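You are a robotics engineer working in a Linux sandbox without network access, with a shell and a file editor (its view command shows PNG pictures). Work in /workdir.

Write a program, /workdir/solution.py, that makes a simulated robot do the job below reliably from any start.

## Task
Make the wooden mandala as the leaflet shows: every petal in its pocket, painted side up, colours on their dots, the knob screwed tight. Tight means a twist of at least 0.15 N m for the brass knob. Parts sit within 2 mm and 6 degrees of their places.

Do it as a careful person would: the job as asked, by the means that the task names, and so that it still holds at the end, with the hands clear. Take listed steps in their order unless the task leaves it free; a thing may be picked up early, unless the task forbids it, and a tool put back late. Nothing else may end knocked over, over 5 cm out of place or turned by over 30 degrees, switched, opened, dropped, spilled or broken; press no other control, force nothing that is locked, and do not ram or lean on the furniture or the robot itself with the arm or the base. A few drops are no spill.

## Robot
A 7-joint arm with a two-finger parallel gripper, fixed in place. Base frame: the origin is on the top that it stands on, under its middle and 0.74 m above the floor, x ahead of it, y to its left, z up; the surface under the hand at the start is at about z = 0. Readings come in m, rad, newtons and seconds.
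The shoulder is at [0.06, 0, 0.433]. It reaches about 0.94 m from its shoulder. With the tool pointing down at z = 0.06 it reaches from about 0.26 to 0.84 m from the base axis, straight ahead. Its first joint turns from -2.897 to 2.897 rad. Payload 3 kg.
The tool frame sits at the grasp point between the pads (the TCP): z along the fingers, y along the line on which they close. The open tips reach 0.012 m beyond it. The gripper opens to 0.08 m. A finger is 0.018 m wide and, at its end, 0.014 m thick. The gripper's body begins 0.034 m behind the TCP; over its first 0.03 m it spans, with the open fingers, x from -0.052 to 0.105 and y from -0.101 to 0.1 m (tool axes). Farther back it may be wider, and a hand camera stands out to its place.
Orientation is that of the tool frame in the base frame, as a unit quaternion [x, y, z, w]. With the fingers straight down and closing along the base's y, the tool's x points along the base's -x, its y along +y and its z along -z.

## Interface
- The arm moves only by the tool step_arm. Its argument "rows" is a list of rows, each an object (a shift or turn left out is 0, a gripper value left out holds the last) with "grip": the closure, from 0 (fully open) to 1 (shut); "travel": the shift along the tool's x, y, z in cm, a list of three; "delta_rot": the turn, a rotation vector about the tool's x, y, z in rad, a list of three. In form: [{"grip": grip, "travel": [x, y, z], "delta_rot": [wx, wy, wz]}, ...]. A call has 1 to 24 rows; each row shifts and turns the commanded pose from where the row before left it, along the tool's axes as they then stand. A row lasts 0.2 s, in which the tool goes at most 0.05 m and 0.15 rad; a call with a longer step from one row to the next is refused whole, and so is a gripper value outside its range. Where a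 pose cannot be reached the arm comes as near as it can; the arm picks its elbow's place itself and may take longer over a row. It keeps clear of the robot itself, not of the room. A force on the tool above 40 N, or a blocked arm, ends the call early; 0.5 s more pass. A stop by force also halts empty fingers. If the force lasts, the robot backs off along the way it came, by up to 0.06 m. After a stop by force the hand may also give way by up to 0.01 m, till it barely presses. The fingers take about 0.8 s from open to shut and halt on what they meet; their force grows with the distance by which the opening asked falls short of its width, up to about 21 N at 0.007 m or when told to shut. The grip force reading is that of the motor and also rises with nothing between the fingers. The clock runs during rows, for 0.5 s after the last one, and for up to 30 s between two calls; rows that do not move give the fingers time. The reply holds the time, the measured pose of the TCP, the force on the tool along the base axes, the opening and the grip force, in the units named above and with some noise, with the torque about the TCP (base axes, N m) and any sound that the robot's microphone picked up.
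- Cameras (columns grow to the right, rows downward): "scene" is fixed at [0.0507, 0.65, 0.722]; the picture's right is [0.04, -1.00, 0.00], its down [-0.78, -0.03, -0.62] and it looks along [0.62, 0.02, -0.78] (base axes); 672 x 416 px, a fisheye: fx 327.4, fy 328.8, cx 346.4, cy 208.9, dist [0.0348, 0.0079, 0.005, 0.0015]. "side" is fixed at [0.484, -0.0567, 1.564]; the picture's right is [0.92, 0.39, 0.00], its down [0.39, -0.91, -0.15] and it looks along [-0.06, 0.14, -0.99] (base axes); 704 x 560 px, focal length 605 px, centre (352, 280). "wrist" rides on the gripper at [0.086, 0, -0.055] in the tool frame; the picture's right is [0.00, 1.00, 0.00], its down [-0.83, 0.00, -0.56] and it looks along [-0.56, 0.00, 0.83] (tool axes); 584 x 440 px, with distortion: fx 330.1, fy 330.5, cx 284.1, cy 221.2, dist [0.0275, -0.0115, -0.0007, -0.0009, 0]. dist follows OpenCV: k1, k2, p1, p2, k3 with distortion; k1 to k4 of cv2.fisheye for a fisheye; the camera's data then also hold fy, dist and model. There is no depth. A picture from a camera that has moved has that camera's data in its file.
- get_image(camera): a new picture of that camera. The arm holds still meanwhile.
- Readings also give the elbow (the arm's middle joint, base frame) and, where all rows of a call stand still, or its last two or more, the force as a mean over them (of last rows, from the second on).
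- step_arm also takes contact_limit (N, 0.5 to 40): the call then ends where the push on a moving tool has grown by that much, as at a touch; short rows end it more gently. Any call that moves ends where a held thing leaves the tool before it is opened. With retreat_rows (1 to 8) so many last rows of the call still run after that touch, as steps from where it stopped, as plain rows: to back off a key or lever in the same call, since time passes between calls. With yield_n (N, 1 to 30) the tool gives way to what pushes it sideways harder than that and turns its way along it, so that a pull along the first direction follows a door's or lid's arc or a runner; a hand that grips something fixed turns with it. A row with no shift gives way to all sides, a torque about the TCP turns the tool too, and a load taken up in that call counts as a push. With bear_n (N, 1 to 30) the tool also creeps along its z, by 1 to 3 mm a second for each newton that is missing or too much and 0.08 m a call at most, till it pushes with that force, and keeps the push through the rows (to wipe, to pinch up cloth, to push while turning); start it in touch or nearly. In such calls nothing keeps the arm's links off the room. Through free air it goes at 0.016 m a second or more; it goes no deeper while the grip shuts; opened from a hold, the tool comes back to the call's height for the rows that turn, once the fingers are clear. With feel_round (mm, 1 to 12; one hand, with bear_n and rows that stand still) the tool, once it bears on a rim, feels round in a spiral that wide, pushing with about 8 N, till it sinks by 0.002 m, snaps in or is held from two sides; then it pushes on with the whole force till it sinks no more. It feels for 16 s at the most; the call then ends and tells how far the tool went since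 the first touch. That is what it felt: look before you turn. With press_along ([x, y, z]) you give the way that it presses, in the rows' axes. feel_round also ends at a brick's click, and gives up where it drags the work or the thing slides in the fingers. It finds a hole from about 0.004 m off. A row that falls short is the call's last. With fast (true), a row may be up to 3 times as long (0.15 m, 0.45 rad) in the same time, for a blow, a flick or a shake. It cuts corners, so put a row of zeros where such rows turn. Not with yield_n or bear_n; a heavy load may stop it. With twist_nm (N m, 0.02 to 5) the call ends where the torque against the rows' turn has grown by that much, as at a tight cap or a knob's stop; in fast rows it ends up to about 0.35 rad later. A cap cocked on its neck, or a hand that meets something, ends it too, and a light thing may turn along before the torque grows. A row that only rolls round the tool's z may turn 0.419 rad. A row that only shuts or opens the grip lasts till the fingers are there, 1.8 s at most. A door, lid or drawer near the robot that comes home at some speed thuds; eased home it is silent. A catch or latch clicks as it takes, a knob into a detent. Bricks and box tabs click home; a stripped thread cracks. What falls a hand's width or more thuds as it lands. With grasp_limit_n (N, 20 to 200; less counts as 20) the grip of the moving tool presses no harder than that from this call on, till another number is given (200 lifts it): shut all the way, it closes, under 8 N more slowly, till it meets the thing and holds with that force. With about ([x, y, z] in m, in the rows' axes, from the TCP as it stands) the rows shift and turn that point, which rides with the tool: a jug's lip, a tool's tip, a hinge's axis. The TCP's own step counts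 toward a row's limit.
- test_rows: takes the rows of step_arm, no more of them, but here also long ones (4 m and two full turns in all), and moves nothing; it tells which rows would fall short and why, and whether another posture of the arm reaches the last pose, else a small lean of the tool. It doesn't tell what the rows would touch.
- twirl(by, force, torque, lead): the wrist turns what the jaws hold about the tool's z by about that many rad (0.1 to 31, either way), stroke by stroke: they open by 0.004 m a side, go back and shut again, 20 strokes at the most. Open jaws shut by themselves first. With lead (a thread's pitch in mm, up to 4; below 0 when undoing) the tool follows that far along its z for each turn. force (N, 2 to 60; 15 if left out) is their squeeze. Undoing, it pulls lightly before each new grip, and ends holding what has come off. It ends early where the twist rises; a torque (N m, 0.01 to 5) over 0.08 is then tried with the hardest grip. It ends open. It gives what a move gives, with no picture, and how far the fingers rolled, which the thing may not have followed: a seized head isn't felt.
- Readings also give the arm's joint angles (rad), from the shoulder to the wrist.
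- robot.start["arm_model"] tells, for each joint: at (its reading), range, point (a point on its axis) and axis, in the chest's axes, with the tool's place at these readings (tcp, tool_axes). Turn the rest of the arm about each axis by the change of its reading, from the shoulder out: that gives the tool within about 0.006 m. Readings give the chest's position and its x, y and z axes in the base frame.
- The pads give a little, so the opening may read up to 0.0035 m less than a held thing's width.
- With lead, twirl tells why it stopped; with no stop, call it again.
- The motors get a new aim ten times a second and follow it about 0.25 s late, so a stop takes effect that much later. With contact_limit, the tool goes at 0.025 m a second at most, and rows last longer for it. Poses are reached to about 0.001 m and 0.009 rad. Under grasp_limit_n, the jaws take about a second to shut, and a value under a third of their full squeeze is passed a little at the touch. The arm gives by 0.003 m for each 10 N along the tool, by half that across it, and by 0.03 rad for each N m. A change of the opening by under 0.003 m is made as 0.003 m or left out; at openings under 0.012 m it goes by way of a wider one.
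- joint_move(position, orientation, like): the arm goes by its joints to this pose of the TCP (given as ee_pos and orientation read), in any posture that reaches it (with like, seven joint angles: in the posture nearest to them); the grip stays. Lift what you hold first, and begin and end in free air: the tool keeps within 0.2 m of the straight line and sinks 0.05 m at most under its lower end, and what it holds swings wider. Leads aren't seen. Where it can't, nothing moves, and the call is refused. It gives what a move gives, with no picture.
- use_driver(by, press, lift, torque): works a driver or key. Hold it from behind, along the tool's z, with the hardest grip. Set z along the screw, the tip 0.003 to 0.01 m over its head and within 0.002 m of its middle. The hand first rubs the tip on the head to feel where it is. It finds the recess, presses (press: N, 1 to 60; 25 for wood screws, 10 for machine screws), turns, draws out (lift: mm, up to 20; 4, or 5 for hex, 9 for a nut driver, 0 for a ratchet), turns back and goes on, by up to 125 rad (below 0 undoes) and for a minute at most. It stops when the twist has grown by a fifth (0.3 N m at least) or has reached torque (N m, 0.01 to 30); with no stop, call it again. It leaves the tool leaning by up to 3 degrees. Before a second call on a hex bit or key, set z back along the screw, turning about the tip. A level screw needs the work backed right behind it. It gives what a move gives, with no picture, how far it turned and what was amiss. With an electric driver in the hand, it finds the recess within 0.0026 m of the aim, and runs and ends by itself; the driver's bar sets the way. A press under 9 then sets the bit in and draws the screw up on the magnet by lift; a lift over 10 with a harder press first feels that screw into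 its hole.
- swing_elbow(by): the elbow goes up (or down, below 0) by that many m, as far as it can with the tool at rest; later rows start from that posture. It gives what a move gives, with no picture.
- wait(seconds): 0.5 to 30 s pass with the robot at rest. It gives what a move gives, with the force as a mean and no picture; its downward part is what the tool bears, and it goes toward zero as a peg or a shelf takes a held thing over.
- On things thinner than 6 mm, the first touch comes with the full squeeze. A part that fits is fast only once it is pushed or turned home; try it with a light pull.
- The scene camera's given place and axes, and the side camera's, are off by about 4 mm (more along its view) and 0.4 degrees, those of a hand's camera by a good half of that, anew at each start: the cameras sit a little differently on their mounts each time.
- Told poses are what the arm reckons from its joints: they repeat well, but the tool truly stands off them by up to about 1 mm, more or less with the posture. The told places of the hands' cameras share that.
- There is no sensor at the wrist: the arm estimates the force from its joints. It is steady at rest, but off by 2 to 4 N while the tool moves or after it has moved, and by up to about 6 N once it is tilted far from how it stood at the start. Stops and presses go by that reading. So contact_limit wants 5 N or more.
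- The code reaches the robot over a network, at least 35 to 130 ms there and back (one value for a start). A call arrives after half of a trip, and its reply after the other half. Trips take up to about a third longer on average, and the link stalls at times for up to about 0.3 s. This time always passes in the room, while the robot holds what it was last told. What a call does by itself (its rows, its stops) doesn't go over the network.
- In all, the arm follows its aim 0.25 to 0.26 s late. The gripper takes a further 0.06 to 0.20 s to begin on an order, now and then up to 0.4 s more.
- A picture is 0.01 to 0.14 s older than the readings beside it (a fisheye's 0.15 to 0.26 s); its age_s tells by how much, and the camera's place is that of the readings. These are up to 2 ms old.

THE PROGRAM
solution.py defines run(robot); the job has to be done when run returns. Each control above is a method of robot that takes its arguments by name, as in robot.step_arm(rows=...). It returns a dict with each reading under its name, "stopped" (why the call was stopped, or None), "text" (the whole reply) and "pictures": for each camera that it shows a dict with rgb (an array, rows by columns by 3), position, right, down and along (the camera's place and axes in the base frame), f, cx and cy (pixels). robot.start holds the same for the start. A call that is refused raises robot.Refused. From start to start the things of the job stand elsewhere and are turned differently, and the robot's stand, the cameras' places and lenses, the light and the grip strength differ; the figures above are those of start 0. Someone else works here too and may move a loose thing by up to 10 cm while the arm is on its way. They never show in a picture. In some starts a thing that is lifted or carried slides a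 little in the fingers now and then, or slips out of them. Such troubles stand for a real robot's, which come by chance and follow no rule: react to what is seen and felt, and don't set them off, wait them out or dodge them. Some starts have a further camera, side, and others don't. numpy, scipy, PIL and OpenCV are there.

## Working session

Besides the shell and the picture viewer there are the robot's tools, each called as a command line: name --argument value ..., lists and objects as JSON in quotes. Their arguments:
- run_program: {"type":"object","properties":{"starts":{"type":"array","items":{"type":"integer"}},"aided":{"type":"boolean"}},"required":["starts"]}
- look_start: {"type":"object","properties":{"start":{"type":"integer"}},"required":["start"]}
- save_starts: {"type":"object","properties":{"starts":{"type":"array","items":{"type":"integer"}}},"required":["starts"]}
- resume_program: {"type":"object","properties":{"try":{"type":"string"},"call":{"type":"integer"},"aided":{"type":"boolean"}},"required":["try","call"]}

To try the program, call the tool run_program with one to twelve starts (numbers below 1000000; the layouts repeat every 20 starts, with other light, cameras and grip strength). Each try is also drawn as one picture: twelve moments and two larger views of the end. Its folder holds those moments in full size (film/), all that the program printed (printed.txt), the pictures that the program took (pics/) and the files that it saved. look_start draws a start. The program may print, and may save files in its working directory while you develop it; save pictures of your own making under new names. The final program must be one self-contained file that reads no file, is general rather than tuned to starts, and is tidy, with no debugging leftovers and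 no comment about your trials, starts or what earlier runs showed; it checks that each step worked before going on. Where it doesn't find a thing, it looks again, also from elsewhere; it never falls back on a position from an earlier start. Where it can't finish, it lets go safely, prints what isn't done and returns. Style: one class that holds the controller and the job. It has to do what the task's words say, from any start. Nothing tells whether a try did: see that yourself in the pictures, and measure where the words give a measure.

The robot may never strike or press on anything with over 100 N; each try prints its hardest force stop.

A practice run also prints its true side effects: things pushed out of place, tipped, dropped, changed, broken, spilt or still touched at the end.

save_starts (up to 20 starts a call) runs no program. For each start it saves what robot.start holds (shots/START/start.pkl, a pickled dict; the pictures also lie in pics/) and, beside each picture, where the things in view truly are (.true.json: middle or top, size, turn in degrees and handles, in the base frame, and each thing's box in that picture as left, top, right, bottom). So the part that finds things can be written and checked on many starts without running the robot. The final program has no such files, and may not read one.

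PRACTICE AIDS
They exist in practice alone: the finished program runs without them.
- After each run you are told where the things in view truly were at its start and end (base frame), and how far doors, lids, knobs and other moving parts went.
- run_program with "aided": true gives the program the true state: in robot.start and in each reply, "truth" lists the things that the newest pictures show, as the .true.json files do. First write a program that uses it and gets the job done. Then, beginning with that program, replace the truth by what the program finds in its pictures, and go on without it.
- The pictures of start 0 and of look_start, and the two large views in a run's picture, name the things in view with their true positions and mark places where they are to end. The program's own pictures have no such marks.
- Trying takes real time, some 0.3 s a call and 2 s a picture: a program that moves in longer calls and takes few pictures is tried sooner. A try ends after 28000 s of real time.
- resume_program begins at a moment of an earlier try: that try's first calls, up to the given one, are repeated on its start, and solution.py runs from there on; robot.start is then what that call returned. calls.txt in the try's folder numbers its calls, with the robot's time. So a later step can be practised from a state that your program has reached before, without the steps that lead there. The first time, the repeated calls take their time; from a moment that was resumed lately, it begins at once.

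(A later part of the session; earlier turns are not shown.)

```bash
cd /workdir; cat src/c_vision.py
```

```text
# ---------------------------------------------------------------- pictures

def make_view(picture, mount):
    """A wrist picture with its camera, whose told pose is corrected by the step mount."""
    u, _, vt = np.linalg.svd(np.array([picture['right'], picture['down'], picture['along']], float).T)
    told = pose_of(picture['position'], u @ vt)
    rgb = np.asarray(picture['rgb'], np.float32)
    hidden = np.ones(rgb.shape[:2], np.uint8)
    hidden[3:-3, 3:-3] = 0
    return SimpleNamespace(rgb=rgb, told=told, camera=nudge(told, mount), hidden=hidden,
                           focal=np.array([picture['f'], picture.get('fy', picture['f'])]),
                           centre=np.array([picture['cx'], picture['cy']]),
                           dist=np.r_[picture.get('dist', []), np.zeros(5)][:5])


def project(view, points, camera=None):
    camera = view.camera if camera is None else camera
    local = (points - camera[:3, 3]) @ camera[:3, :3]
    depth = np.maximum(local[..., 2], 1e-3)
    x, y = local[..., 0] / depth, local[..., 1] / depth
    k1, k2, p1, p2, k3 = view.dist
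    r2 = np.minimum(x * x + y * y, 2.0)
    radial = 1 + r2 * (k1 + r2 * (k2 + r2 * k3))
    twist = 2 * np.clip(x * y, -1, 1)
    u = x * radial + p1 * twist + p2 * (r2 + 2 * np.minimum(x * x, 2))
    v = y * radial + p2 * twist + p1 * (r2 + 2 * np.minimum(y * y, 2))
    return np.stack([u, v], -1) * view.focal + view.centre


def sample(image, pixels, mode=cv2.INTER_LINEAR):
    pixels = np.clip(pixels, -9, 9999).astype(np.float32)
    if pixels.ndim == 2:
        return sample(image, pixels[None], mode)[0]
    return cv2.remap(image, pixels, None, mode, borderMode=cv2.BORDER_REPLICATE)


def covered(view, solids, margin=3):
    """The view with the pixels that these convex solids cover marked as hidden."""
    hidden = view.hidden.copy()
    for corners in solids:
        ahead = (corners - view.camera[:3, 3]) @ view.camera[:3, 2] > 0.005
        if ahead.sum() > 2:
            hull = cv2.convexHull(np.clip(project(view, corners[ahead]), -9000, 9000).round().astype(np.int32))
            cv2.fillConvexPoly(hidden, hull, 1)
            cv2.polylines(hidden, [hull], True, 1, 2 * margin + 1)
    return SimpleNamespace(**{**vars(view), 'hidden': hidden})


def painted_out(view, solids):
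    """The view with the pixels that these convex solids cover filled in with its middling colour."""
    rgb = view.rgb.copy()
    rgb[covered(view, solids).hidden > view.hidden] = np.median(view.rgb, axis=(0, 1))
    return SimpleNamespace(**{**vars(view), 'rgb': rgb})


def shown(view, points):
    return sample(view.hidden, project(view, points), cv2.INTER_NEAREST) == 0


def plan_view(view, plane, half, cell):
    """The picture laid onto the x-y plane of a pose: colours, what is in sight, and the cells' places."""
    steps = np.arange(-round(half / cell), round(half / cell) + 1) * cell
    x, y = np.meshgrid(steps, steps)
    places = carry(plane, np.stack([x, y, np.zeros_like(x)], -1))
    pixels = project(view, places)
    blur = 0.4 * cell * view.focal[0] / np.linalg.norm(plane[:3, 3] - view.camera[:3, 3])
    rgb = cv2.GaussianBlur(view.rgb, (0, 0), blur) if blur > 0.5 else view.rgb
    return sample(rgb, pixels), sample(view.hidden, pixels, cv2.INTER_NEAREST) == 0, places


def grey(rgb):
    return rgb.mean(-1) + 12


def bluish(rgb):
    """Brightness in the colours that best tell white paint from wood."""
    return 0.25 * rgb[..., 1] + 0.75 * rgb[..., 2] + 12


def blueness(rgb):
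    """Blue against red: high on white, lower on wood, lowest on brass, and the same in shadow."""
    return (rgb[..., 2] + 8) / (rgb[..., 0] + 8)


def detail(image, seen, fine, coarse):
    """What is left of an image without its grain and its slow changes of light."""
    seen = seen.astype(np.float32)
    sharp, soft = (cv2.GaussianBlur(image * seen, (0, 0), s) / (cv2.GaussianBlur(seen, (0, 0), s) + 1e-4)
                   for s in (fine, coarse))
    return (sharp - soft) * seen


def painted(art, yaw, half, cell):
    """A print, turned by yaw, as the logarithm of its brightness in a plan view."""
    size, fine = 2 * round(half / cell) + 1, 4
    image = np.full((size * fine, size * fine), art.shade, np.float32)
    for outline, shade in art.marks:
        corners = (outline @ turn(2, yaw)[:2, :2].T / cell + size / 2) * fine - 0.5
        corners = [np.round(corners * 16).astype(np.int32)]
        if shade is None:
            cv2.polylines(image, corners, False, 0.15, max(1, round(0.0006 / cell * fine)), shift=4)
        else:
            cv2.fillPoly(image, corners, shade, shift=4)
    return np.log(cv2.resize(image, (size, size), interpolation=cv2.INTER_AREA))


def search(view, channel, art, rim, near, reach, cell, yaws, coarse=4):
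    """The best match of a print, within the outline rim, in the plane of the pose near: (score, pose)."""
    half = np.linalg.norm(rim, axis=1).max() + cell
    rgb, seen, _ = plan_view(view, nudge(near, [0, 0, art.z, 0, 0, 0]), round(half / cell) * cell + reach, cell)
    image = detail(np.log(channel(rgb)), seen, 0.8, coarse)
    best = (-1.0, near)
    for yaw in yaws:
        template = painted(art, yaw, half, cell)
        inside = np.zeros_like(template)
        cv2.fillPoly(inside, [np.round(rim @ turn(2, yaw)[:2, :2].T / cell + len(inside) // 2).astype(np.int32)], 1)
        template = detail(template, np.ones_like(inside), 0.8, coarse) * inside
        power = cv2.matchTemplate(image * image, inside, cv2.TM_CCORR) + 1e-4 * inside.sum()
        score = cv2.matchTemplate(image, template, cv2.TM_CCORR) / np.sqrt(power * (template ** 2).sum())
        _, top, _, (column, row) = cv2.minMaxLoc(score)
        if top > best[0]:
            x, y = (np.array([column, row]) - len(score) // 2) * cell
            best = (top, near @ flat(x, y, 0, yaw))
    return best


def find_edges(view, image, art, pose, reach):
    """Looks across each edge of a print for its image, up to reach pixels away.

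    Gives the print's points that were found, their pixels and normals in the picture, and how
    many points were in sight."""
    points = carry(pose, art.points)
    pixels = project(view, points)
    normals = art.normals @ pose[:3, :3].T
    along = project(view, points + 1e-4 * art.tangents @ pose[:3, :3].T) - pixels
    along /= np.linalg.norm(along, axis=1, keepdims=True) + 1e-12
    across = along[:, ::-1] * [1, -1]
    across *= np.sign(((project(view, points + 1e-4 * normals) - pixels) * across).sum(1))[:, None]
    steps = np.arange(-reach - 3, reach + 3.1, 0.5)
    rungs = pixels[:, None] + steps[:, None] * across[:, None]
    profile = sum(sample(image, rungs + side * along[:, None], cv2.INTER_CUBIC) for side in (-0.8, 0, 0.8))
    profile /= profile.mean(1, keepdims=True)
    response = np.where(art.on_line[:, None], 9 * gaussian_filter1d(profile, 2.0, order=2, mode='nearest', truncate=6),
                        4 * gaussian_filter1d(profile, 1.5, order=1, mode='nearest'))[:, 5:-5]
    steps = steps[5:-5]
    index = (response * np.exp(-0.5 * (steps / reach) ** 2))[:, 1:-1].argmax(1) + 1
    rows = np.arange(len(index))
    for _ in range(2):
        index = np.clip(index + np.stack([response[rows, index + k] for k in (-1, 0, 1)]).argmax(0) - 1,
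                        1, len(steps) - 2)
    before, peak, after = (response[rows, index + k] for k in (-1, 0, 1))
    shift = steps[index] + 0.25 * (before - after) / np.minimum(before - 2 * peak + after, -1e-9)
    in_sight = sample(view.hidden, pixels, cv2.INTER_NEAREST) == 0
    good = in_sight & (peak > 0.04) & (peak >= before) & (peak >= after)
    return SimpleNamespace(points=art.points[good], pixels=(pixels + shift[:, None] * across)[good],
                           normals=across[good], on_line=art.on_line[good], in_sight=in_sight.sum())


def edge_errors(view, edges, pose, bloom, camera=None):
    """How many pixels the edges lie off. bloom is how far the lens spreads bright patches into dark ones."""
    return (((project(view, carry(pose, edges.points), camera) - edges.pixels) * edges.normals).sum(1)
            - bloom * ~edges.on_line)


def solve(errors, step, spread, tolerance):
    """Robust least squares on pixel errors, with a prior of the given spread round a zero step."""
    for _ in range(4):
        now = errors(step)
        slope = np.array([errors(step + 1e-6 * unit) - now for unit in np.eye(len(step))]).T / 1e-6
        weighted = slope.T / (1 + (now / tolerance) ** 2) / (2 * tolerance) ** 2
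        step = step - np.linalg.solve(weighted @ slope + np.diag(spread ** -2), weighted @ now + step / spread ** 2)
    return step


def refine(view, image, art, guess, spread, reaches, tolerance=0.8):
    """Fits a print to a picture, from a guess that is good to spread: (share of edges that fit, pose).

    art may be a function that gives the edges for a pose."""
    step = np.zeros(7)
    for reach in reaches:
        pose = nudge(guess, step[:6])
        edges = find_edges(view, image, art(pose) if callable(art) else art, pose, reach)
        if len(edges.points) < 12:
            return 0.0, guess
        step = solve(lambda s: edge_errors(view, edges, nudge(guess, s[:6]), s[6]), step, np.r_[spread, 0.4], reach / 6)
    pose = nudge(guess, step[:6])
    return (np.abs(edge_errors(view, edges, pose, step[6])) < tolerance).sum() / edges.in_sight, pose


def silhouette(view, corners):
    """For refine(): the edges of a convex body's outline in a picture, with the outside the brighter."""
    def edges(pose):
        ring = corners[ConvexHull(project(view, carry(pose, corners))).vertices]
        runs = np.roll(ring, -1, axis=0) - ring
        counts = np.maximum(1, np.round(np.linalg.norm(runs, axis=1) / 0.0015)).astype(int)
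        points = np.array([a + run * (k + 0.5) / n for a, run, n in zip(ring, runs, counts) for k in range(n)])
        return SimpleNamespace(points=points, normals=(points - corners.mean(0)) * 50,
                               on_line=np.zeros(len(points), bool),
                               tangents=np.repeat(runs / np.linalg.norm(runs, axis=1)[:, None], counts, axis=0))
    return edges


def hue_of(rgb):
    """Hue in degrees and strength of colour, both as seen from the colour of wood."""
    level = np.log(rgb + 15)
    red, blue = level[..., 0] - level[..., 1] - 0.16, level[..., 2] - level[..., 1] + 0.2
    return np.degrees(np.arctan2(blue, red)), np.hypot(red, blue)


def hue_gaps(hue):
    """How far a hue lies from that of each paint, along a new last axis."""
    return np.abs((np.asarray(hue)[..., None] - list(HUES.values()) + 180) % 360 - 180)


def colour_mask(rgb, seen, name):
    """Where a picture has the colour of a part's body."""
    hue, strength = hue_of(rgb)
    paint = np.where(strength > 0.3, np.array(list(HUES))[hue_gaps(hue).argmin(-1)], 'none')
    if name in HUES:
        return seen & (paint == name)
    if name == 'dotted':
        return seen & (rgb.max(-1) < 0.42 * np.median(rgb.max(-1)[seen]))
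    ratio = blueness(rgb) / np.median(blueness(rgb)[seen])
    return seen & (ratio > 1.09 if name == 'disc' else (ratio < 0.72) & np.isin(paint, ('yellow', 'none')))


def spot_parts(view, table, wanted=None):
    """The patches on the table that look like parts, as (name, place). If none looks like the wanted part
    lying face up, the patches of its colour come last."""
    cell = 0.0025
    plane = nudge(table, [0, 0, 0.01, 0, 0, 0])
    rgb, seen, places = plan_view(view, plane, TABLE_SIDE, cell)
    local = carry(np.linalg.inv(table), places)
    rays = view.camera[:3, 3] - places
    seen &= ((local[..., 0] > TABLE_FRONT) & (local[..., 0] < TABLE_BACK - 0.025)
             & (np.abs(local[..., 1]) < TABLE_SIDE - 0.02) & (rays[..., 2] > 0.45 * np.linalg.norm(rays, axis=2)))
    if seen.sum() < 500:
        return []
    hue, strength = hue_of(rgb)
    painted_over = cv2.morphologyEx((seen & (strength > 0.34)).astype(np.uint8), cv2.MORPH_OPEN,
                                    np.ones((3, 3), np.uint8))
    paint = np.where(painted_over, hue_gaps(hue).argmin(-1), -1)
    light = np.where(seen, rgb.max(-1), np.median(rgb.max(-1)[seen]))
    dark = seen & (light < 0.55 * cv2.medianBlur(light.astype(np.uint8), 41))
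    dark &= cv2.dilate(painted_over, np.ones((5, 5), np.uint8)) == 0
    reach = cv2.getStructuringElement(cv2.MORPH_ELLIPSE, (25, 25)).astype(np.float32)
    sight = cv2.filter2D(seen.astype(np.float32), -1, reach / reach.sum())
    score, pose = search(view, grey, DISC_PRINT, DISC_OUTLINE, table, TABLE_SIDE - 0.04, 0.002, [0, 0.22], 4)
    spots = [('disc', pose[:3, 3])] if score > 0.5 else []

    def patches(mask, least_sight=0.75):
        if mask.sum() < 30:
            return []
        area = cv2.filter2D(mask.astype(np.float32), -1, reach) * (cell * 1000) ** 2
        mass = cv2.GaussianBlur(mask.astype(np.float32), (0, 0), 0.012 / cell)
        peaks = (mass == maximum_filter(mass, 17)) & (mass > 0.2) & (area > 280) & (sight > least_sight)
        return zip(places[peaks], area[peaks])

    for k, name in enumerate(HUES):
        for place, area in patches(paint == k):
            if area > (1200 if name == 'yellow' else 750):
                spots.append((name, place))
            elif name == 'yellow' and area > 420:
                spots.append(('knob', place))
    for place, _ in patches(dark):
        if all(np.linalg.norm(place - other) > 0.033 for _, other in spots):
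            spots.append(('dotted', place))
    if wanted not in [None, 'dotted'] + [name for name, _ in spots]:
        spots += [(wanted, place) for place, area in patches(colour_mask(rgb, seen, wanted), 0.4)
                  if area > 0.3 * 1e6 * ConvexHull(KINDS[wanted].outline).volume]
    return spots


def fit_part(view, name, guess, spread, reaches=(4, 3, 2)):
    """Fits a part's print, or the knob's outline, to a picture: (share of edges that fit, pose)."""
    part = KINDS[name]
    if part is KNOB:
        return refine(view, blueness(view.rgb), silhouette(view, part.body), guess, spread, reaches, 1.3)
    return refine(view, grey(view.rgb), part.art, guess, spread, reaches)


def shows_bore(view, pose):
    """Whether the dark threaded hole shows where the knob's top would be in this pose."""
    patches = [at_height(np.vstack([circle(0, 0, size) for size in sizes]), KNOB.height)
               for sizes in ((3, 6, 9), (15, 18))]
    middle, ring = (sample(view.rgb, project(view, carry(pose, patch)))[:, 1] + 5 for patch in patches)
    return np.quantile(middle, 0.15) < 0.65 * np.quantile(ring, 0.25)


def measure_part(view, name, near, reach, spread):
    """The pose of a part that lies face up within reach of the pose near, at any heading; or None."""
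    part = KINDS[name]
    if part is KNOB:
        share, pose = fit_part(view, name, near, np.r_[reach, reach, spread[2] / 3, 1e-3, 1e-3, 1e-3], (16, 8, 4, 2))
        fits = share > 0.76 and not shows_bore(view, pose)
    else:
        yaws = np.arange(0, 2 * np.pi / part.repeats, 2 * np.pi / 56)
        _, guess = search(view, grey, part.art, part.outline, near, reach, 0.001, yaws, 3)
        share, pose = fit_part(view, name, guess, spread)
        fits = share > 0.7
    return pose if fits and shown(view, carry(pose, part.body)).mean() > 0.7 else None


def hunt(view, bare, name, board):
    """The pose of a part whose print shows somewhere on the board, even on top of others and tilted; or None.

    bare is the view without the seated parts that look like it."""
    part = KINDS[name]
    yaws = np.linspace(0, 2 * np.pi / part.repeats, max(6, 42 // part.repeats), endpoint=False)
    _, pose = max((search(bare, grey, part.art, part.outline, shifted(board, height * UP), BOARD_RADIUS + 0.01, 0.0015,
                          yaws, 2.5) for height in (0.012, 0.024, 0.036, 0.046)), key=lambda match: match[0])
    guesses = [search(view, grey, part.art, part.outline, nudge(pose, np.r_[0, 0, 0, tilt, 0]), 0.012, 0.001,
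                      np.linspace(-0.16, 0.16, 5), 3)[1] for tilt in [(0, 0), *(0.45 * BEARINGS[::4])]]
    share, pose = max((fit_part(view, name, guess, (0.005, 0.005, 0.012, 0.3, 0.3, 0.2), (8, 4, 2))
                       for guess in guesses), key=lambda fit: fit[0])
    on_board = apart(pose, board) < BOARD_RADIUS + 0.025 and pose[2, 3] > board[2, 3] - 0.003
    return pose if on_board and share > 0.75 and shown(view, carry(pose, part.art.points)).mean() > 0.7 else None


BEARINGS = turn(2, np.arange(24) * np.pi / 12)[:, :2, 0]


def patch_extents(view, name, point):
    """How far the patch of a part's colour that is nearest to a point reaches along each of the BEARINGS,
    in pixels, and which of these ends are not cut off; or None."""
    centre, scale = project(view, point), view.focal[0] / np.linalg.norm(point - view.camera[:3, 3])
    rows, columns = np.indices(view.hidden.shape)
    away = np.hypot(columns - centre[0], rows - centre[1]) / scale
    seen = (view.hidden == 0) & (away < 0.09)
    if seen.sum() < 2000:
        return None
    mask = colour_mask(cv2.GaussianBlur(view.rgb, (0, 0), 0.8), seen, name).astype(np.uint8)
    _, labels = cv2.connectedComponents(cv2.morphologyEx(mask, cv2.MORPH_OPEN, np.ones((3, 3), np.uint8)))
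    patches = [labels == k for k in np.flatnonzero(np.bincount(labels.ravel())[1:] > 2.2e-4 * scale ** 2) + 1]
    if not patches:
        return None
    patch = min(patches, key=lambda patch: away[patch].mean())
    reach = np.c_[columns[patch], rows[patch]] @ BEARINGS.T
    cut = cv2.dilate((~seen).astype(np.uint8), np.ones((5, 5), np.uint8))[patch]
    return reach.max(0) + 0.3, cut[reach.argmax(0)] == 0


def outline_errors(part, pose, sightings):
    """By how many pixels a part's outline passes its patches, in pictures given as (view, extents, whole)."""
    body = carry(pose, part.body)
    return np.concatenate([((project(view, body) @ BEARINGS.T).max(0) - extents)[whole]
                           for view, extents, whole in sightings])


def fit_body(part, point, sightings):
    """The pose in which a part near a point best fills its patches: (share of the outlines that fits, pose).

    A part with parallel faces may come out with the wrong one up."""
    def placed(axes, step):
        axes = cv2.Rodrigues(step[3:])[0] @ axes
        return pose_of(point + step[:3] - axes @ part.centre, axes)

    spread, found = np.array([0.05] * 3 + [0.5] * 3), []
    for roll in (0, np.pi / 2) + (np.pi,) * (part is KNOB):
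        for yaw in np.arange(8 if part.repeats == 1 or roll == np.pi / 2 else 1) * np.pi / 4:
            axes, step = turn(2, yaw) @ turn(0, roll), np.zeros(6)
            for tolerance in (20, 4, 1):
                step = solve(lambda s: outline_errors(part, placed(axes, s), sightings), step, spread, tolerance)
            errors = outline_errors(part, placed(axes, step), sightings)
            found.append((np.log1p(errors ** 2).mean(), (np.abs(errors) < 2).mean(), placed(axes, step)))
    return min(found, key=lambda fit: fit[0])[1:]


def flipped(part, pose):
    """The pose in which a part fills the same space with its other face up."""
    return pose @ pose_of((0, 0, part.height), turn(0, np.pi))
```

View /workdir/runs/048_start408/film.png

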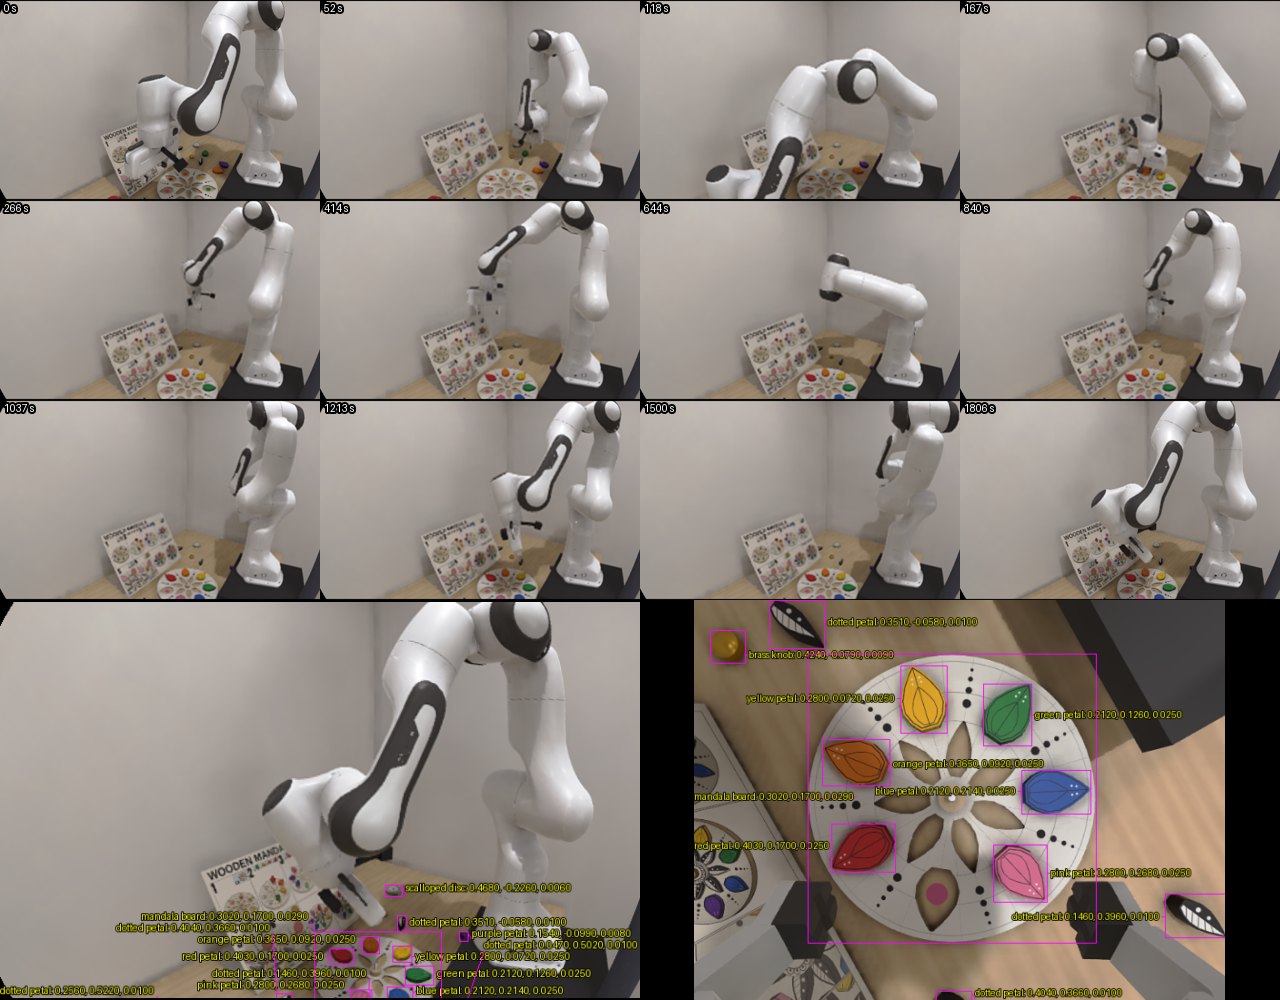

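```bash
cd /workdir; sed -n 140,290p runs/048_start408/calls.txt | cut -c1-170; cat runs/048_start408/pics/155_wrist.json | head -c 900; cat dev/p1.py | head -30; cat dev/sheet.py
```

```text
140 239.3 s joint_move
141 242.5 s joint_move
142 242.6 s get_image
143 246.4 s joint_move
144 250.2 s joint_move
145 250.3 s get_image
146 254.4 s joint_move
147 257.7 s joint_move
148 257.8 s get_image
149 261.0 s joint_move
150 262.2 s joint_move
151 262.3 s get_image
152 265.9 s joint_move
153 269.6 s joint_move
154 271.3 s joint_move
155 271.4 s get_image
156 274.8 s joint_move
157 277.3 s joint_move
158 277.4 s get_image
159 280.8 s joint_move
160 281.0 s get_image
161 284.4 s joint_move
162 286.4 s joint_move
163 286.5 s get_image
164 290.4 s joint_move
165 290.5 s get_image
166 294.9 s joint_move
167 295.0 s get_image
168 299.4 s joint_move
169 299.5 s get_image
170 303.8 s joint_move
171 304.0 s get_image
172 307.3 s joint_move
173 307.4 s get_image
174 310.4 s joint_move
175 312.6 s joint_move
176 315.7 s joint_move
177 317.6 s joint_move
178 319.1 s joint_move
179 319.2 s get_image
180 322.3 s joint_move
181 322.4 s get_image
182 327.7 s joint_move
183 327.9 s get_image
184 332.3 s joint_move
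185 332.4 s get_image
186 336.2 s joint_move
187 336.3 s get_image
188 340.5 s joint_move
189 340.6 s get_image
190 342.3 s step_arm
191 346.6 s joint_move
192 346.8 s get_image
193 347.7 s step_arm
194 350.9 s step_arm
195 351.7 s step_arm
196 353.4 s step_arm
197 354.6 s step_arm
198 357.2 s joint_move
199 357.3 s get_image
200 358.2 s step_arm
201 360.9 s step_arm
202 361.7 s step_arm
203 362.5 s step_arm
204 363.3 s step_arm
205 365.5 s step_arm
206 367.1 s step_arm
207 368.3 s step_arm
208 368.4 s get_image
209 369.8 s step_arm
210 371.4 s joint_move
211 371.5 s get_image
212 374.4 s step_arm
213 375.9 s joint_move
214 376.3 s get_image
215 377.1 s step_arm
216 380.4 s step_arm
217 381.2 s step_arm
218 382.7 s step_arm
219 383.9 s step_arm
220 387.1 s joint_move
221 387.2 s get_image
222 388.1 s step_arm
223 390.7 s step_arm
224 391.8 s step_arm
225 392.6 s step_arm
226 393.4 s step_arm
227 395.4 s step_arm
228 396.4 s step_arm
229 397.6 s step_arm
230 397.8 s get_image
231 399.1 s step_arm
232 401.9 s joint_move
233 402.1 s get_image
234 404.1 s joint_move
235 404.2 s get_image
236 407.7 s joint_move
237 407.8 s get_image
238 410.9 s joint_move
239 411.1 s get_image
240 414.4 s joint_move
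241 416.0 s joint_move
242 416.1 s get_image
243 419.2 s joint_move
244 419.3 s get_image
245 423.4 s joint_move
246 423.5 s get_image
247 428.9 s joint_move
248 431.5 s joint_move
249 433.4 s joint_move
250 433.5 s get_image
251 436.3 s joint_move
252 438.5 s joint_move
253 440.2 s joint_move
254 440.3 s get_image
255 443.5 s joint_move
256 443.6 s get_image
257 447.0 s joint_move
258 449.4 s joint_move
259 450.6 s joint_move
260 450.8 s get_image
261 453.5 s joint_move
262 455.0 s joint_move
263 455.2 s get_image
264 458.4 s joint_move
265 458.6 s get_image
266 463.3 s joint_move
267 464.5 s joint_move
268 464.6 s get_image
269 469.2 s joint_move
270 469.3 s get_image
271 472.2 s joint_move
272 472.3 s get_image
273 476.2 s joint_move
274 476.3 s get_image
275 480.6 s joint_move
276 480.8 s get_image
277 483.9 s joint_move
278 484.0 s get_image
279 488.6 s joint_move
280 491.2 s joint_move
281 493.0 s joint_move
282 495.8 s joint_move
283 498.1 s joint_move
284 499.4 s joint_move
285 499.6 s get_image
286 502.1 s joint_move
287 504.1 s joint_move
288 504.2 s get_image
289 508.5 s joint_move
290 510.5 s joint_move
{"position": [0.3019, 0.1694, 0.2688], "right": [-0.865, 0.5018, -0.0003], "down": [0.5018, 0.865, 0.003], "along": [0.0018, 0.0025, -1.0], "f": 330.1, "cx": 284.1, "cy": 221.2, "fy": 330.5, "dist": [0.0275, -0.0115, -0.0007, -0.0009, 0], "model": "radial", "age_s": 0.117}from lib import *
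# offline planning check on all layouts, with true poses and a fake arm
LAY=pickle.load(open('layouts.pkl','rb')); NAME=lambda t:t['name'].split()[0 if 'petal' in t['name'] else 1]
class Fake:
    Refused=KeyError
    def __init__(s): s.start=s.make(np.array([0,0,0,2.2,0,.9,0.]),.08); s.moves=0
    def make(s,q,gap):
        T=tool_at(q); s.q=q; s.gap=gap; return {'ee_pos':T[:3,3],'orientation':Rotation.from_matrix(T[:3,:3]).as_quat(),'joint angles':q,'finger_gap':gap,'stopped':None}
    def joint_move(s,position,orientation,like): s.moves+=1; s.top=max(getattr(s,'top',0),position[2]); return s.make(np.array(like),s.gap)
    def step_arm(s,rows,**k): return s.make(s.q,.08*(1-rows[0]['grip']) if 'grip' in rows[0] else s.gap)
def addl(j,name,pose,exact): j.loose.append(loose_part(name,pose)); j.loose[-1].exact=exact; return j.loose[-1]
def setup(n):
    r=Fake(); j=Mandala(r); B,L=LAY[n]; j.board=flat(*B[:2,3],0,yaw_of(L)-np.pi/7); j.table=pose=L
    fences = [((1, 0, 0), TABLE_BACK), ((0, 1, 0), TABLE_SIDE), ((0, -1, 0), TABLE_SIDE)]
    j.walls = j.walls + [solid(carry(pose, SHEET))] + [np.array([np.r_[-pose[:3, :3] @ way, pose[:3, :3] @ way @ pose[:3, 3] + far]], np.float32) for way, far in fences]
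    places=[(c,2*k+1,OUTER_SEAT,POCKET_FLOOR) for k,c in enumerate('red pink purple blue green yellow orange'.split())]+[('dotted',2*k,INNER_SEAT,POCKET_FLOOR) for k in range(7)]+[('disc',0,0,HUB_TOP),('knob',0,0,.048)]
    j.seats=[SimpleNamespace(name=name, pose=flat(0, 0, 0, k * np.pi / POCKETS) @ flat(radius, 0, z), filled=False,failed=[]) for name,k,radius,z in places]
    for t in truth(n): addl(j,NAME(t),flat(*t['centre'][:2],0,np.radians(t['yaw'])),True)
    return r,j
def go(j,r,item,plan):
    j.set_gap(plan.opening); r.moves=0; ok1=j.travel(plan.start); m1=r.moves; r.moves=0; r.top=0
    j.held=SimpleNamespace(name=item.name,pose=np.linalg.inv(plan.grip),gap=plan.width); j.set_gap(plan.width); j.loose=[o for o in j.loose if o is not item]
    ok2=j.travel(plan.end); j.held=None
    return f'{np.pi-lean_of(plan.grip):.2f}'+('' if ok1 else ' NOWAY1')+('' if ok2 else ' NOWAY2')+(f' h{r.top:.2f}' if r.top>.14 else '')
if __name__=='__main__':
  for n in map(int,sys.argv[1:]):
    r,j=setup(n); out=[]; t0=time.time()
    for step in LEAFLET_STEPS:
        for name in j.missing(step):
            item=min([i for i in j.loose if i.name==name],key=lambda i:apart(i.pose,j.tool))
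import sys
from cam import *
log=pickle.load(open(f'../runs/{sys.argv[1]}/log.pkl','rb')); idx=[int(a) for a in sys.argv[2].split(',')]; f=float(sys.argv[3]); n=int(sys.argv[4])
ims=[]
for i in idx:
    l=log[i]; im=cv2.resize(l[2]['rgb'],None,fx=f,fy=f,interpolation=cv2.INTER_AREA); cv2.putText(im,f'{i} {l[0]}',(3,18),0,0.6,(255,255,0),2); ims.append(im)
while len(ims)%n: ims.append(ims[0]*0)
save('../v/a.png',np.vstack([np.hstack(ims[k:k+n]) for k in range(0,len(ims),n)]))
```

```bash
cd /workdir; export OMP_NUM_THREADS=1; cat > dev/cs.py <<'E'
import sys,glob,os,cv2,numpy as np
run=sys.argv[1]; a,b=int(sys.argv[2]),int(sys.argv[3]); f=float(sys.argv[4]); n=int(sys.argv[5])
fs=sorted((int(os.path.basename(p).split('_')[0]),p) for p in glob.glob(f'/workdir/runs/{run}/pics/*_wrist.png'))
ims=[]
for k,p in fs:
    if a<=k<=b:
        im=cv2.resize(cv2.imread(p),None,fx=f,fy=f,interpolation=cv2.INTER_AREA); cv2.putText(im,str(k),(3,16),0,0.55,(0,255,255),2); ims.append(im)
while len(ims)%n: ims.append(ims[0]*0)
cv2.imwrite('/workdir/v/a.png',np.vstack([np.hstack(ims[k:k+n]) for k in range(0,len(ims),n)]))
E
python dev/cs.py 048_start408 150 265 0.36 7; sed -n 95,140p runs/048_start408/calls.txt | grep -n image | tr '\n' ';'
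```

```text
9:103 174.8 s get_image;13:107 185.4 s get_image;21:115 198.7 s get_image;31:125 209.9 s get_image;34:128 216.1 s get_image;36:130 217.8 s get_image;38:132 222.2 s get_image;40:134 226.5 s get_image;43:137 231.9 s get_image;45:139 235.5 s get_image;
```

View /workdir/v/a.png

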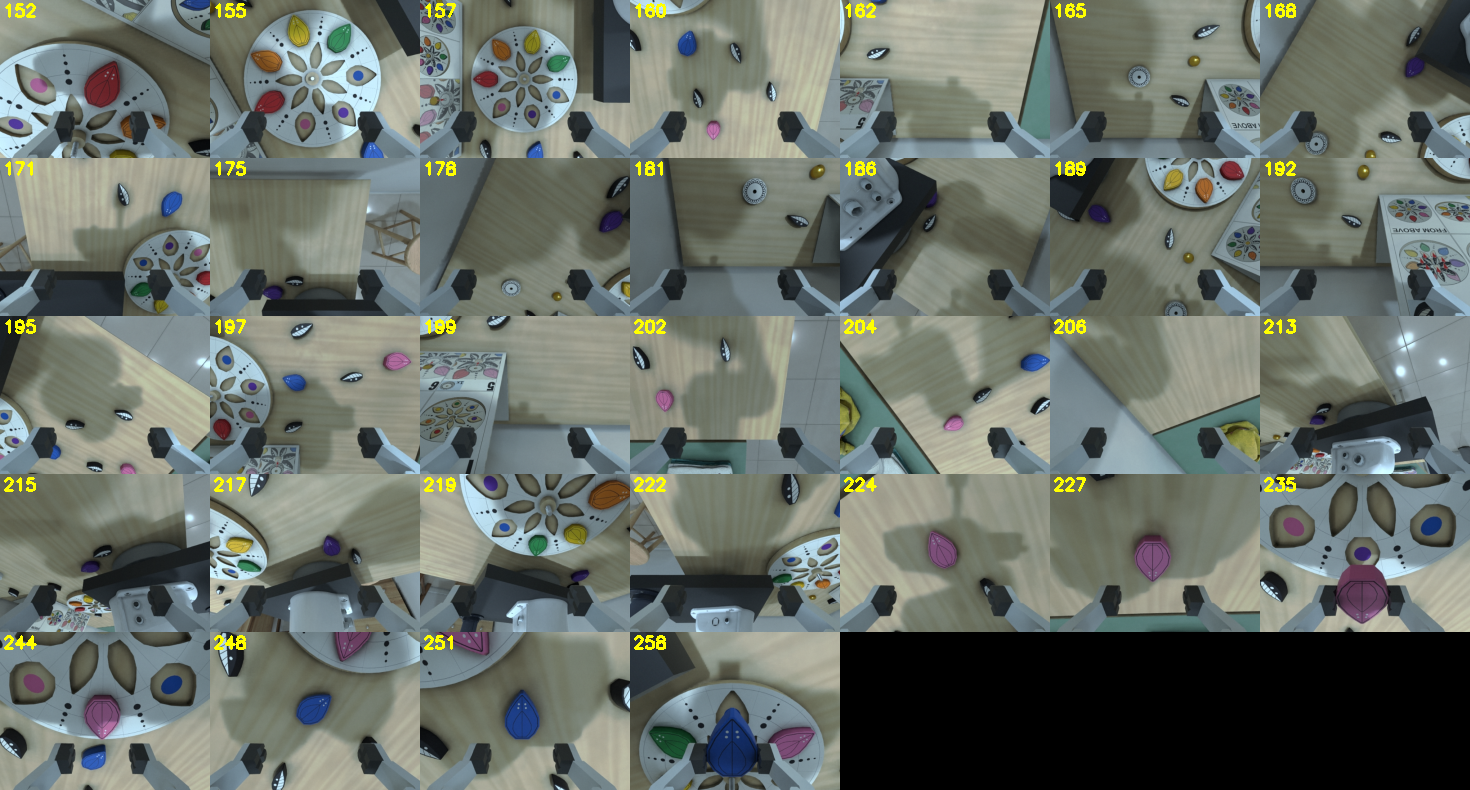

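```bash
cd /workdir; cat dev/lib.py | head -50; ls -d runs/*/pics | wc -l; ls -d runs/*/ | sed 's/.*start//; s/\///' | sort -n -u | tr '\n' ' '; ls shots | tr '\n' ' '; df -h /workdir | tail -1
```

```text
import sys,glob,pickle,time,json
for f in sorted(glob.glob('/workdir/src/[a-y]_*.py')): exec(compile(open(f).read(),f,'exec'))
np.set_printoptions(suppress=True,linewidth=200,precision=4)
def save(path,rgb): cv2.imwrite(path,np.ascontiguousarray(np.clip(rgb,0,255).astype(np.uint8)[...,::-1]))
def logof(run): return pickle.load(open(f'/workdir/runs/{run}/log.pkl','rb'))
def toolpose(r): return pose_of(r['ee_pos'],Rotation.from_quat(r['orientation']).as_matrix())
def overlay(view,items,scale=2):
    im=cv2.resize(np.clip(view.rgb*(1-0.3*view.hidden[...,None]),0,255).astype(np.uint8),None,fx=scale,fy=scale,interpolation=cv2.INTER_CUBIC)
    for pts in items:
        for u in project(view,pts): cv2.circle(im,tuple(np.clip(np.round(((u+.5)*scale-.5)*16),-1e6,1e6).astype(int).tolist()),12,(0,255,255),-1,cv2.LINE_AA,4)
    return im
def sheet(ims,n,path='/workdir/v/a.png'):
    ims=list(ims)
    while len(ims)%n: ims.append(ims[0]*0)
    save(path,np.vstack([np.hstack(ims[k:k+n]) for k in range(0,len(ims),n)]))
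def truth(n): return json.load(open(f'/workdir/shots/{n%20}/pics/000_side.true.json'))['things']
def fingers0(tool,gap):
    out=[]
    for s in (1,-1):
        out.append(carry(tool,np.array([(x,s*(gap/2+y),z) for x in(-.009,.009) for y,z in((0,.012),(.014,.012),(0,-.008),(.016,-.008))])))
        out.append(carry(tool,np.array([(x,s*(gap/2+y),z) for x in(-.011,.011) for y,z in((0,-.006),(.016,-.006),(0.01,-.045),(.032,-.045))])))
    return out
def calib(views,board,mount=np.zeros(6),reaches=(6,3,2)):
    step=np.r_[np.zeros(6),mount]
    for reach in reaches:
        pose=nudge(board,step[:6])
        for v in views: v.camera=nudge(v.told,step[6:])
        E=[find_edges(v,bluish(v.rgb),BOARD,refine(v,bluish(v.rgb),BOARD,pose,[.01,.01,.005,.005,.005,.05],(reach,3))[1],2) for v in views]
        f=lambda s: np.concatenate([edge_errors(v,e,nudge(board,s[:6]),nudge(v.told,s[6:])) for v,e in zip(views,E)])
        step=solve(f,step,np.array([.02,.02,.005,1e-5,1e-5,.1,.005,.005,.005,.01,.01,.01]),reach/2)
    for v in views: v.camera=nudge(v.told,step[6:])
    return nudge(board,step[:6]),step[6:],f(step).std()
def calib(views,board,mount=np.zeros(6)):
    E=[]
    for v in views:
        im=bluish(v.rgb); q,p=refine(v,im,BOARD,board,[.01,.01,.005,.01,.01,.05],(12,5,2)); E.append(find_edges(v,im,BOARD,p,2))
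    f=lambda s: np.concatenate([edge_errors(v,e,nudge(board,s[:6]),nudge(nudge(v.told,s[6:12]),s[12+6*i:18+6*i])) for i,(v,e) in enumerate(zip(views,E))])
    sp=np.r_[[.02,.02,.002,1e-5,1e-5,.1,.004,.004,.004,.006,.006,.006],[3e-4,3e-4,3e-4,6e-4,6e-4,6e-4]*len(views)]
    step=np.zeros(len(sp))
    for tol in (3,0.4): step=solve(f,step,sp,tol)
    for v in views: v.camera=nudge(v.told,step[6:12])
    return nudge(board,step[:6]),step[6:12],f(step).std()
def backproject(v,pose,z,uv):
    K=np.array([[v.focal[0],0,v.centre[0]],[0,v.focal[1],v.centre[1]],[0,0,1]])
    n=cv2.undistortPoints(uv.reshape(-1,1,2).astype(float),K,v.dist).reshape(-1,2); c=np.linalg.inv(pose)@v.camera
    r=np.c_[n,np.ones(len(n))]@c[:3,:3].T; return (c[:3,3]+r*((z-c[2,3])/r[:,2])[:,None])[:,:2]
def segdist(P,path):
    a,b=path[:-1],path[1:]; d=b-a; t=np.clip(((P[:,None]-a)*d).sum(2)/(d*d).sum(1),0,1); w=P[:,None]-a-t[...,None]*d
    D=np.linalg.norm(w,axis=2); j=D.argmin(1); i=np.arange(len(P)); return D[i,j]*np.sign(w[i,j,0]*d[j,1]-w[i,j,1]*d[j,0])
167
1 3 5 6 8 11 18 20 21 22 23 24 25 26 27 28 29 40 41 42 43 44 46 47 48 49 50 52 53 60 66 75 102 105 111 113 114 115 116 117 118 119 122 125 126 127 128 131 132 133 134 136 137 138 139 200 201 203 204 209 210 220 221 222 223 224 225 226 227 228 229 230 231 232 300 302 305 306 307 308 311 312 313 316 318 322 400 401 402 403 404 405 406 407 408 409 410 411 412 413 414 415 416 417 418 419 421 422 430 435 501 502 503 504 509 510 514 515 517 519 520 521 526 527 531 532 536 538 603 606 609 615 617 0 1 10 11 12 13 14 15 16 17 18 19 2 3 4 5 6 7 8 9 /dev/vda        252G   20G   62G  25% /
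```

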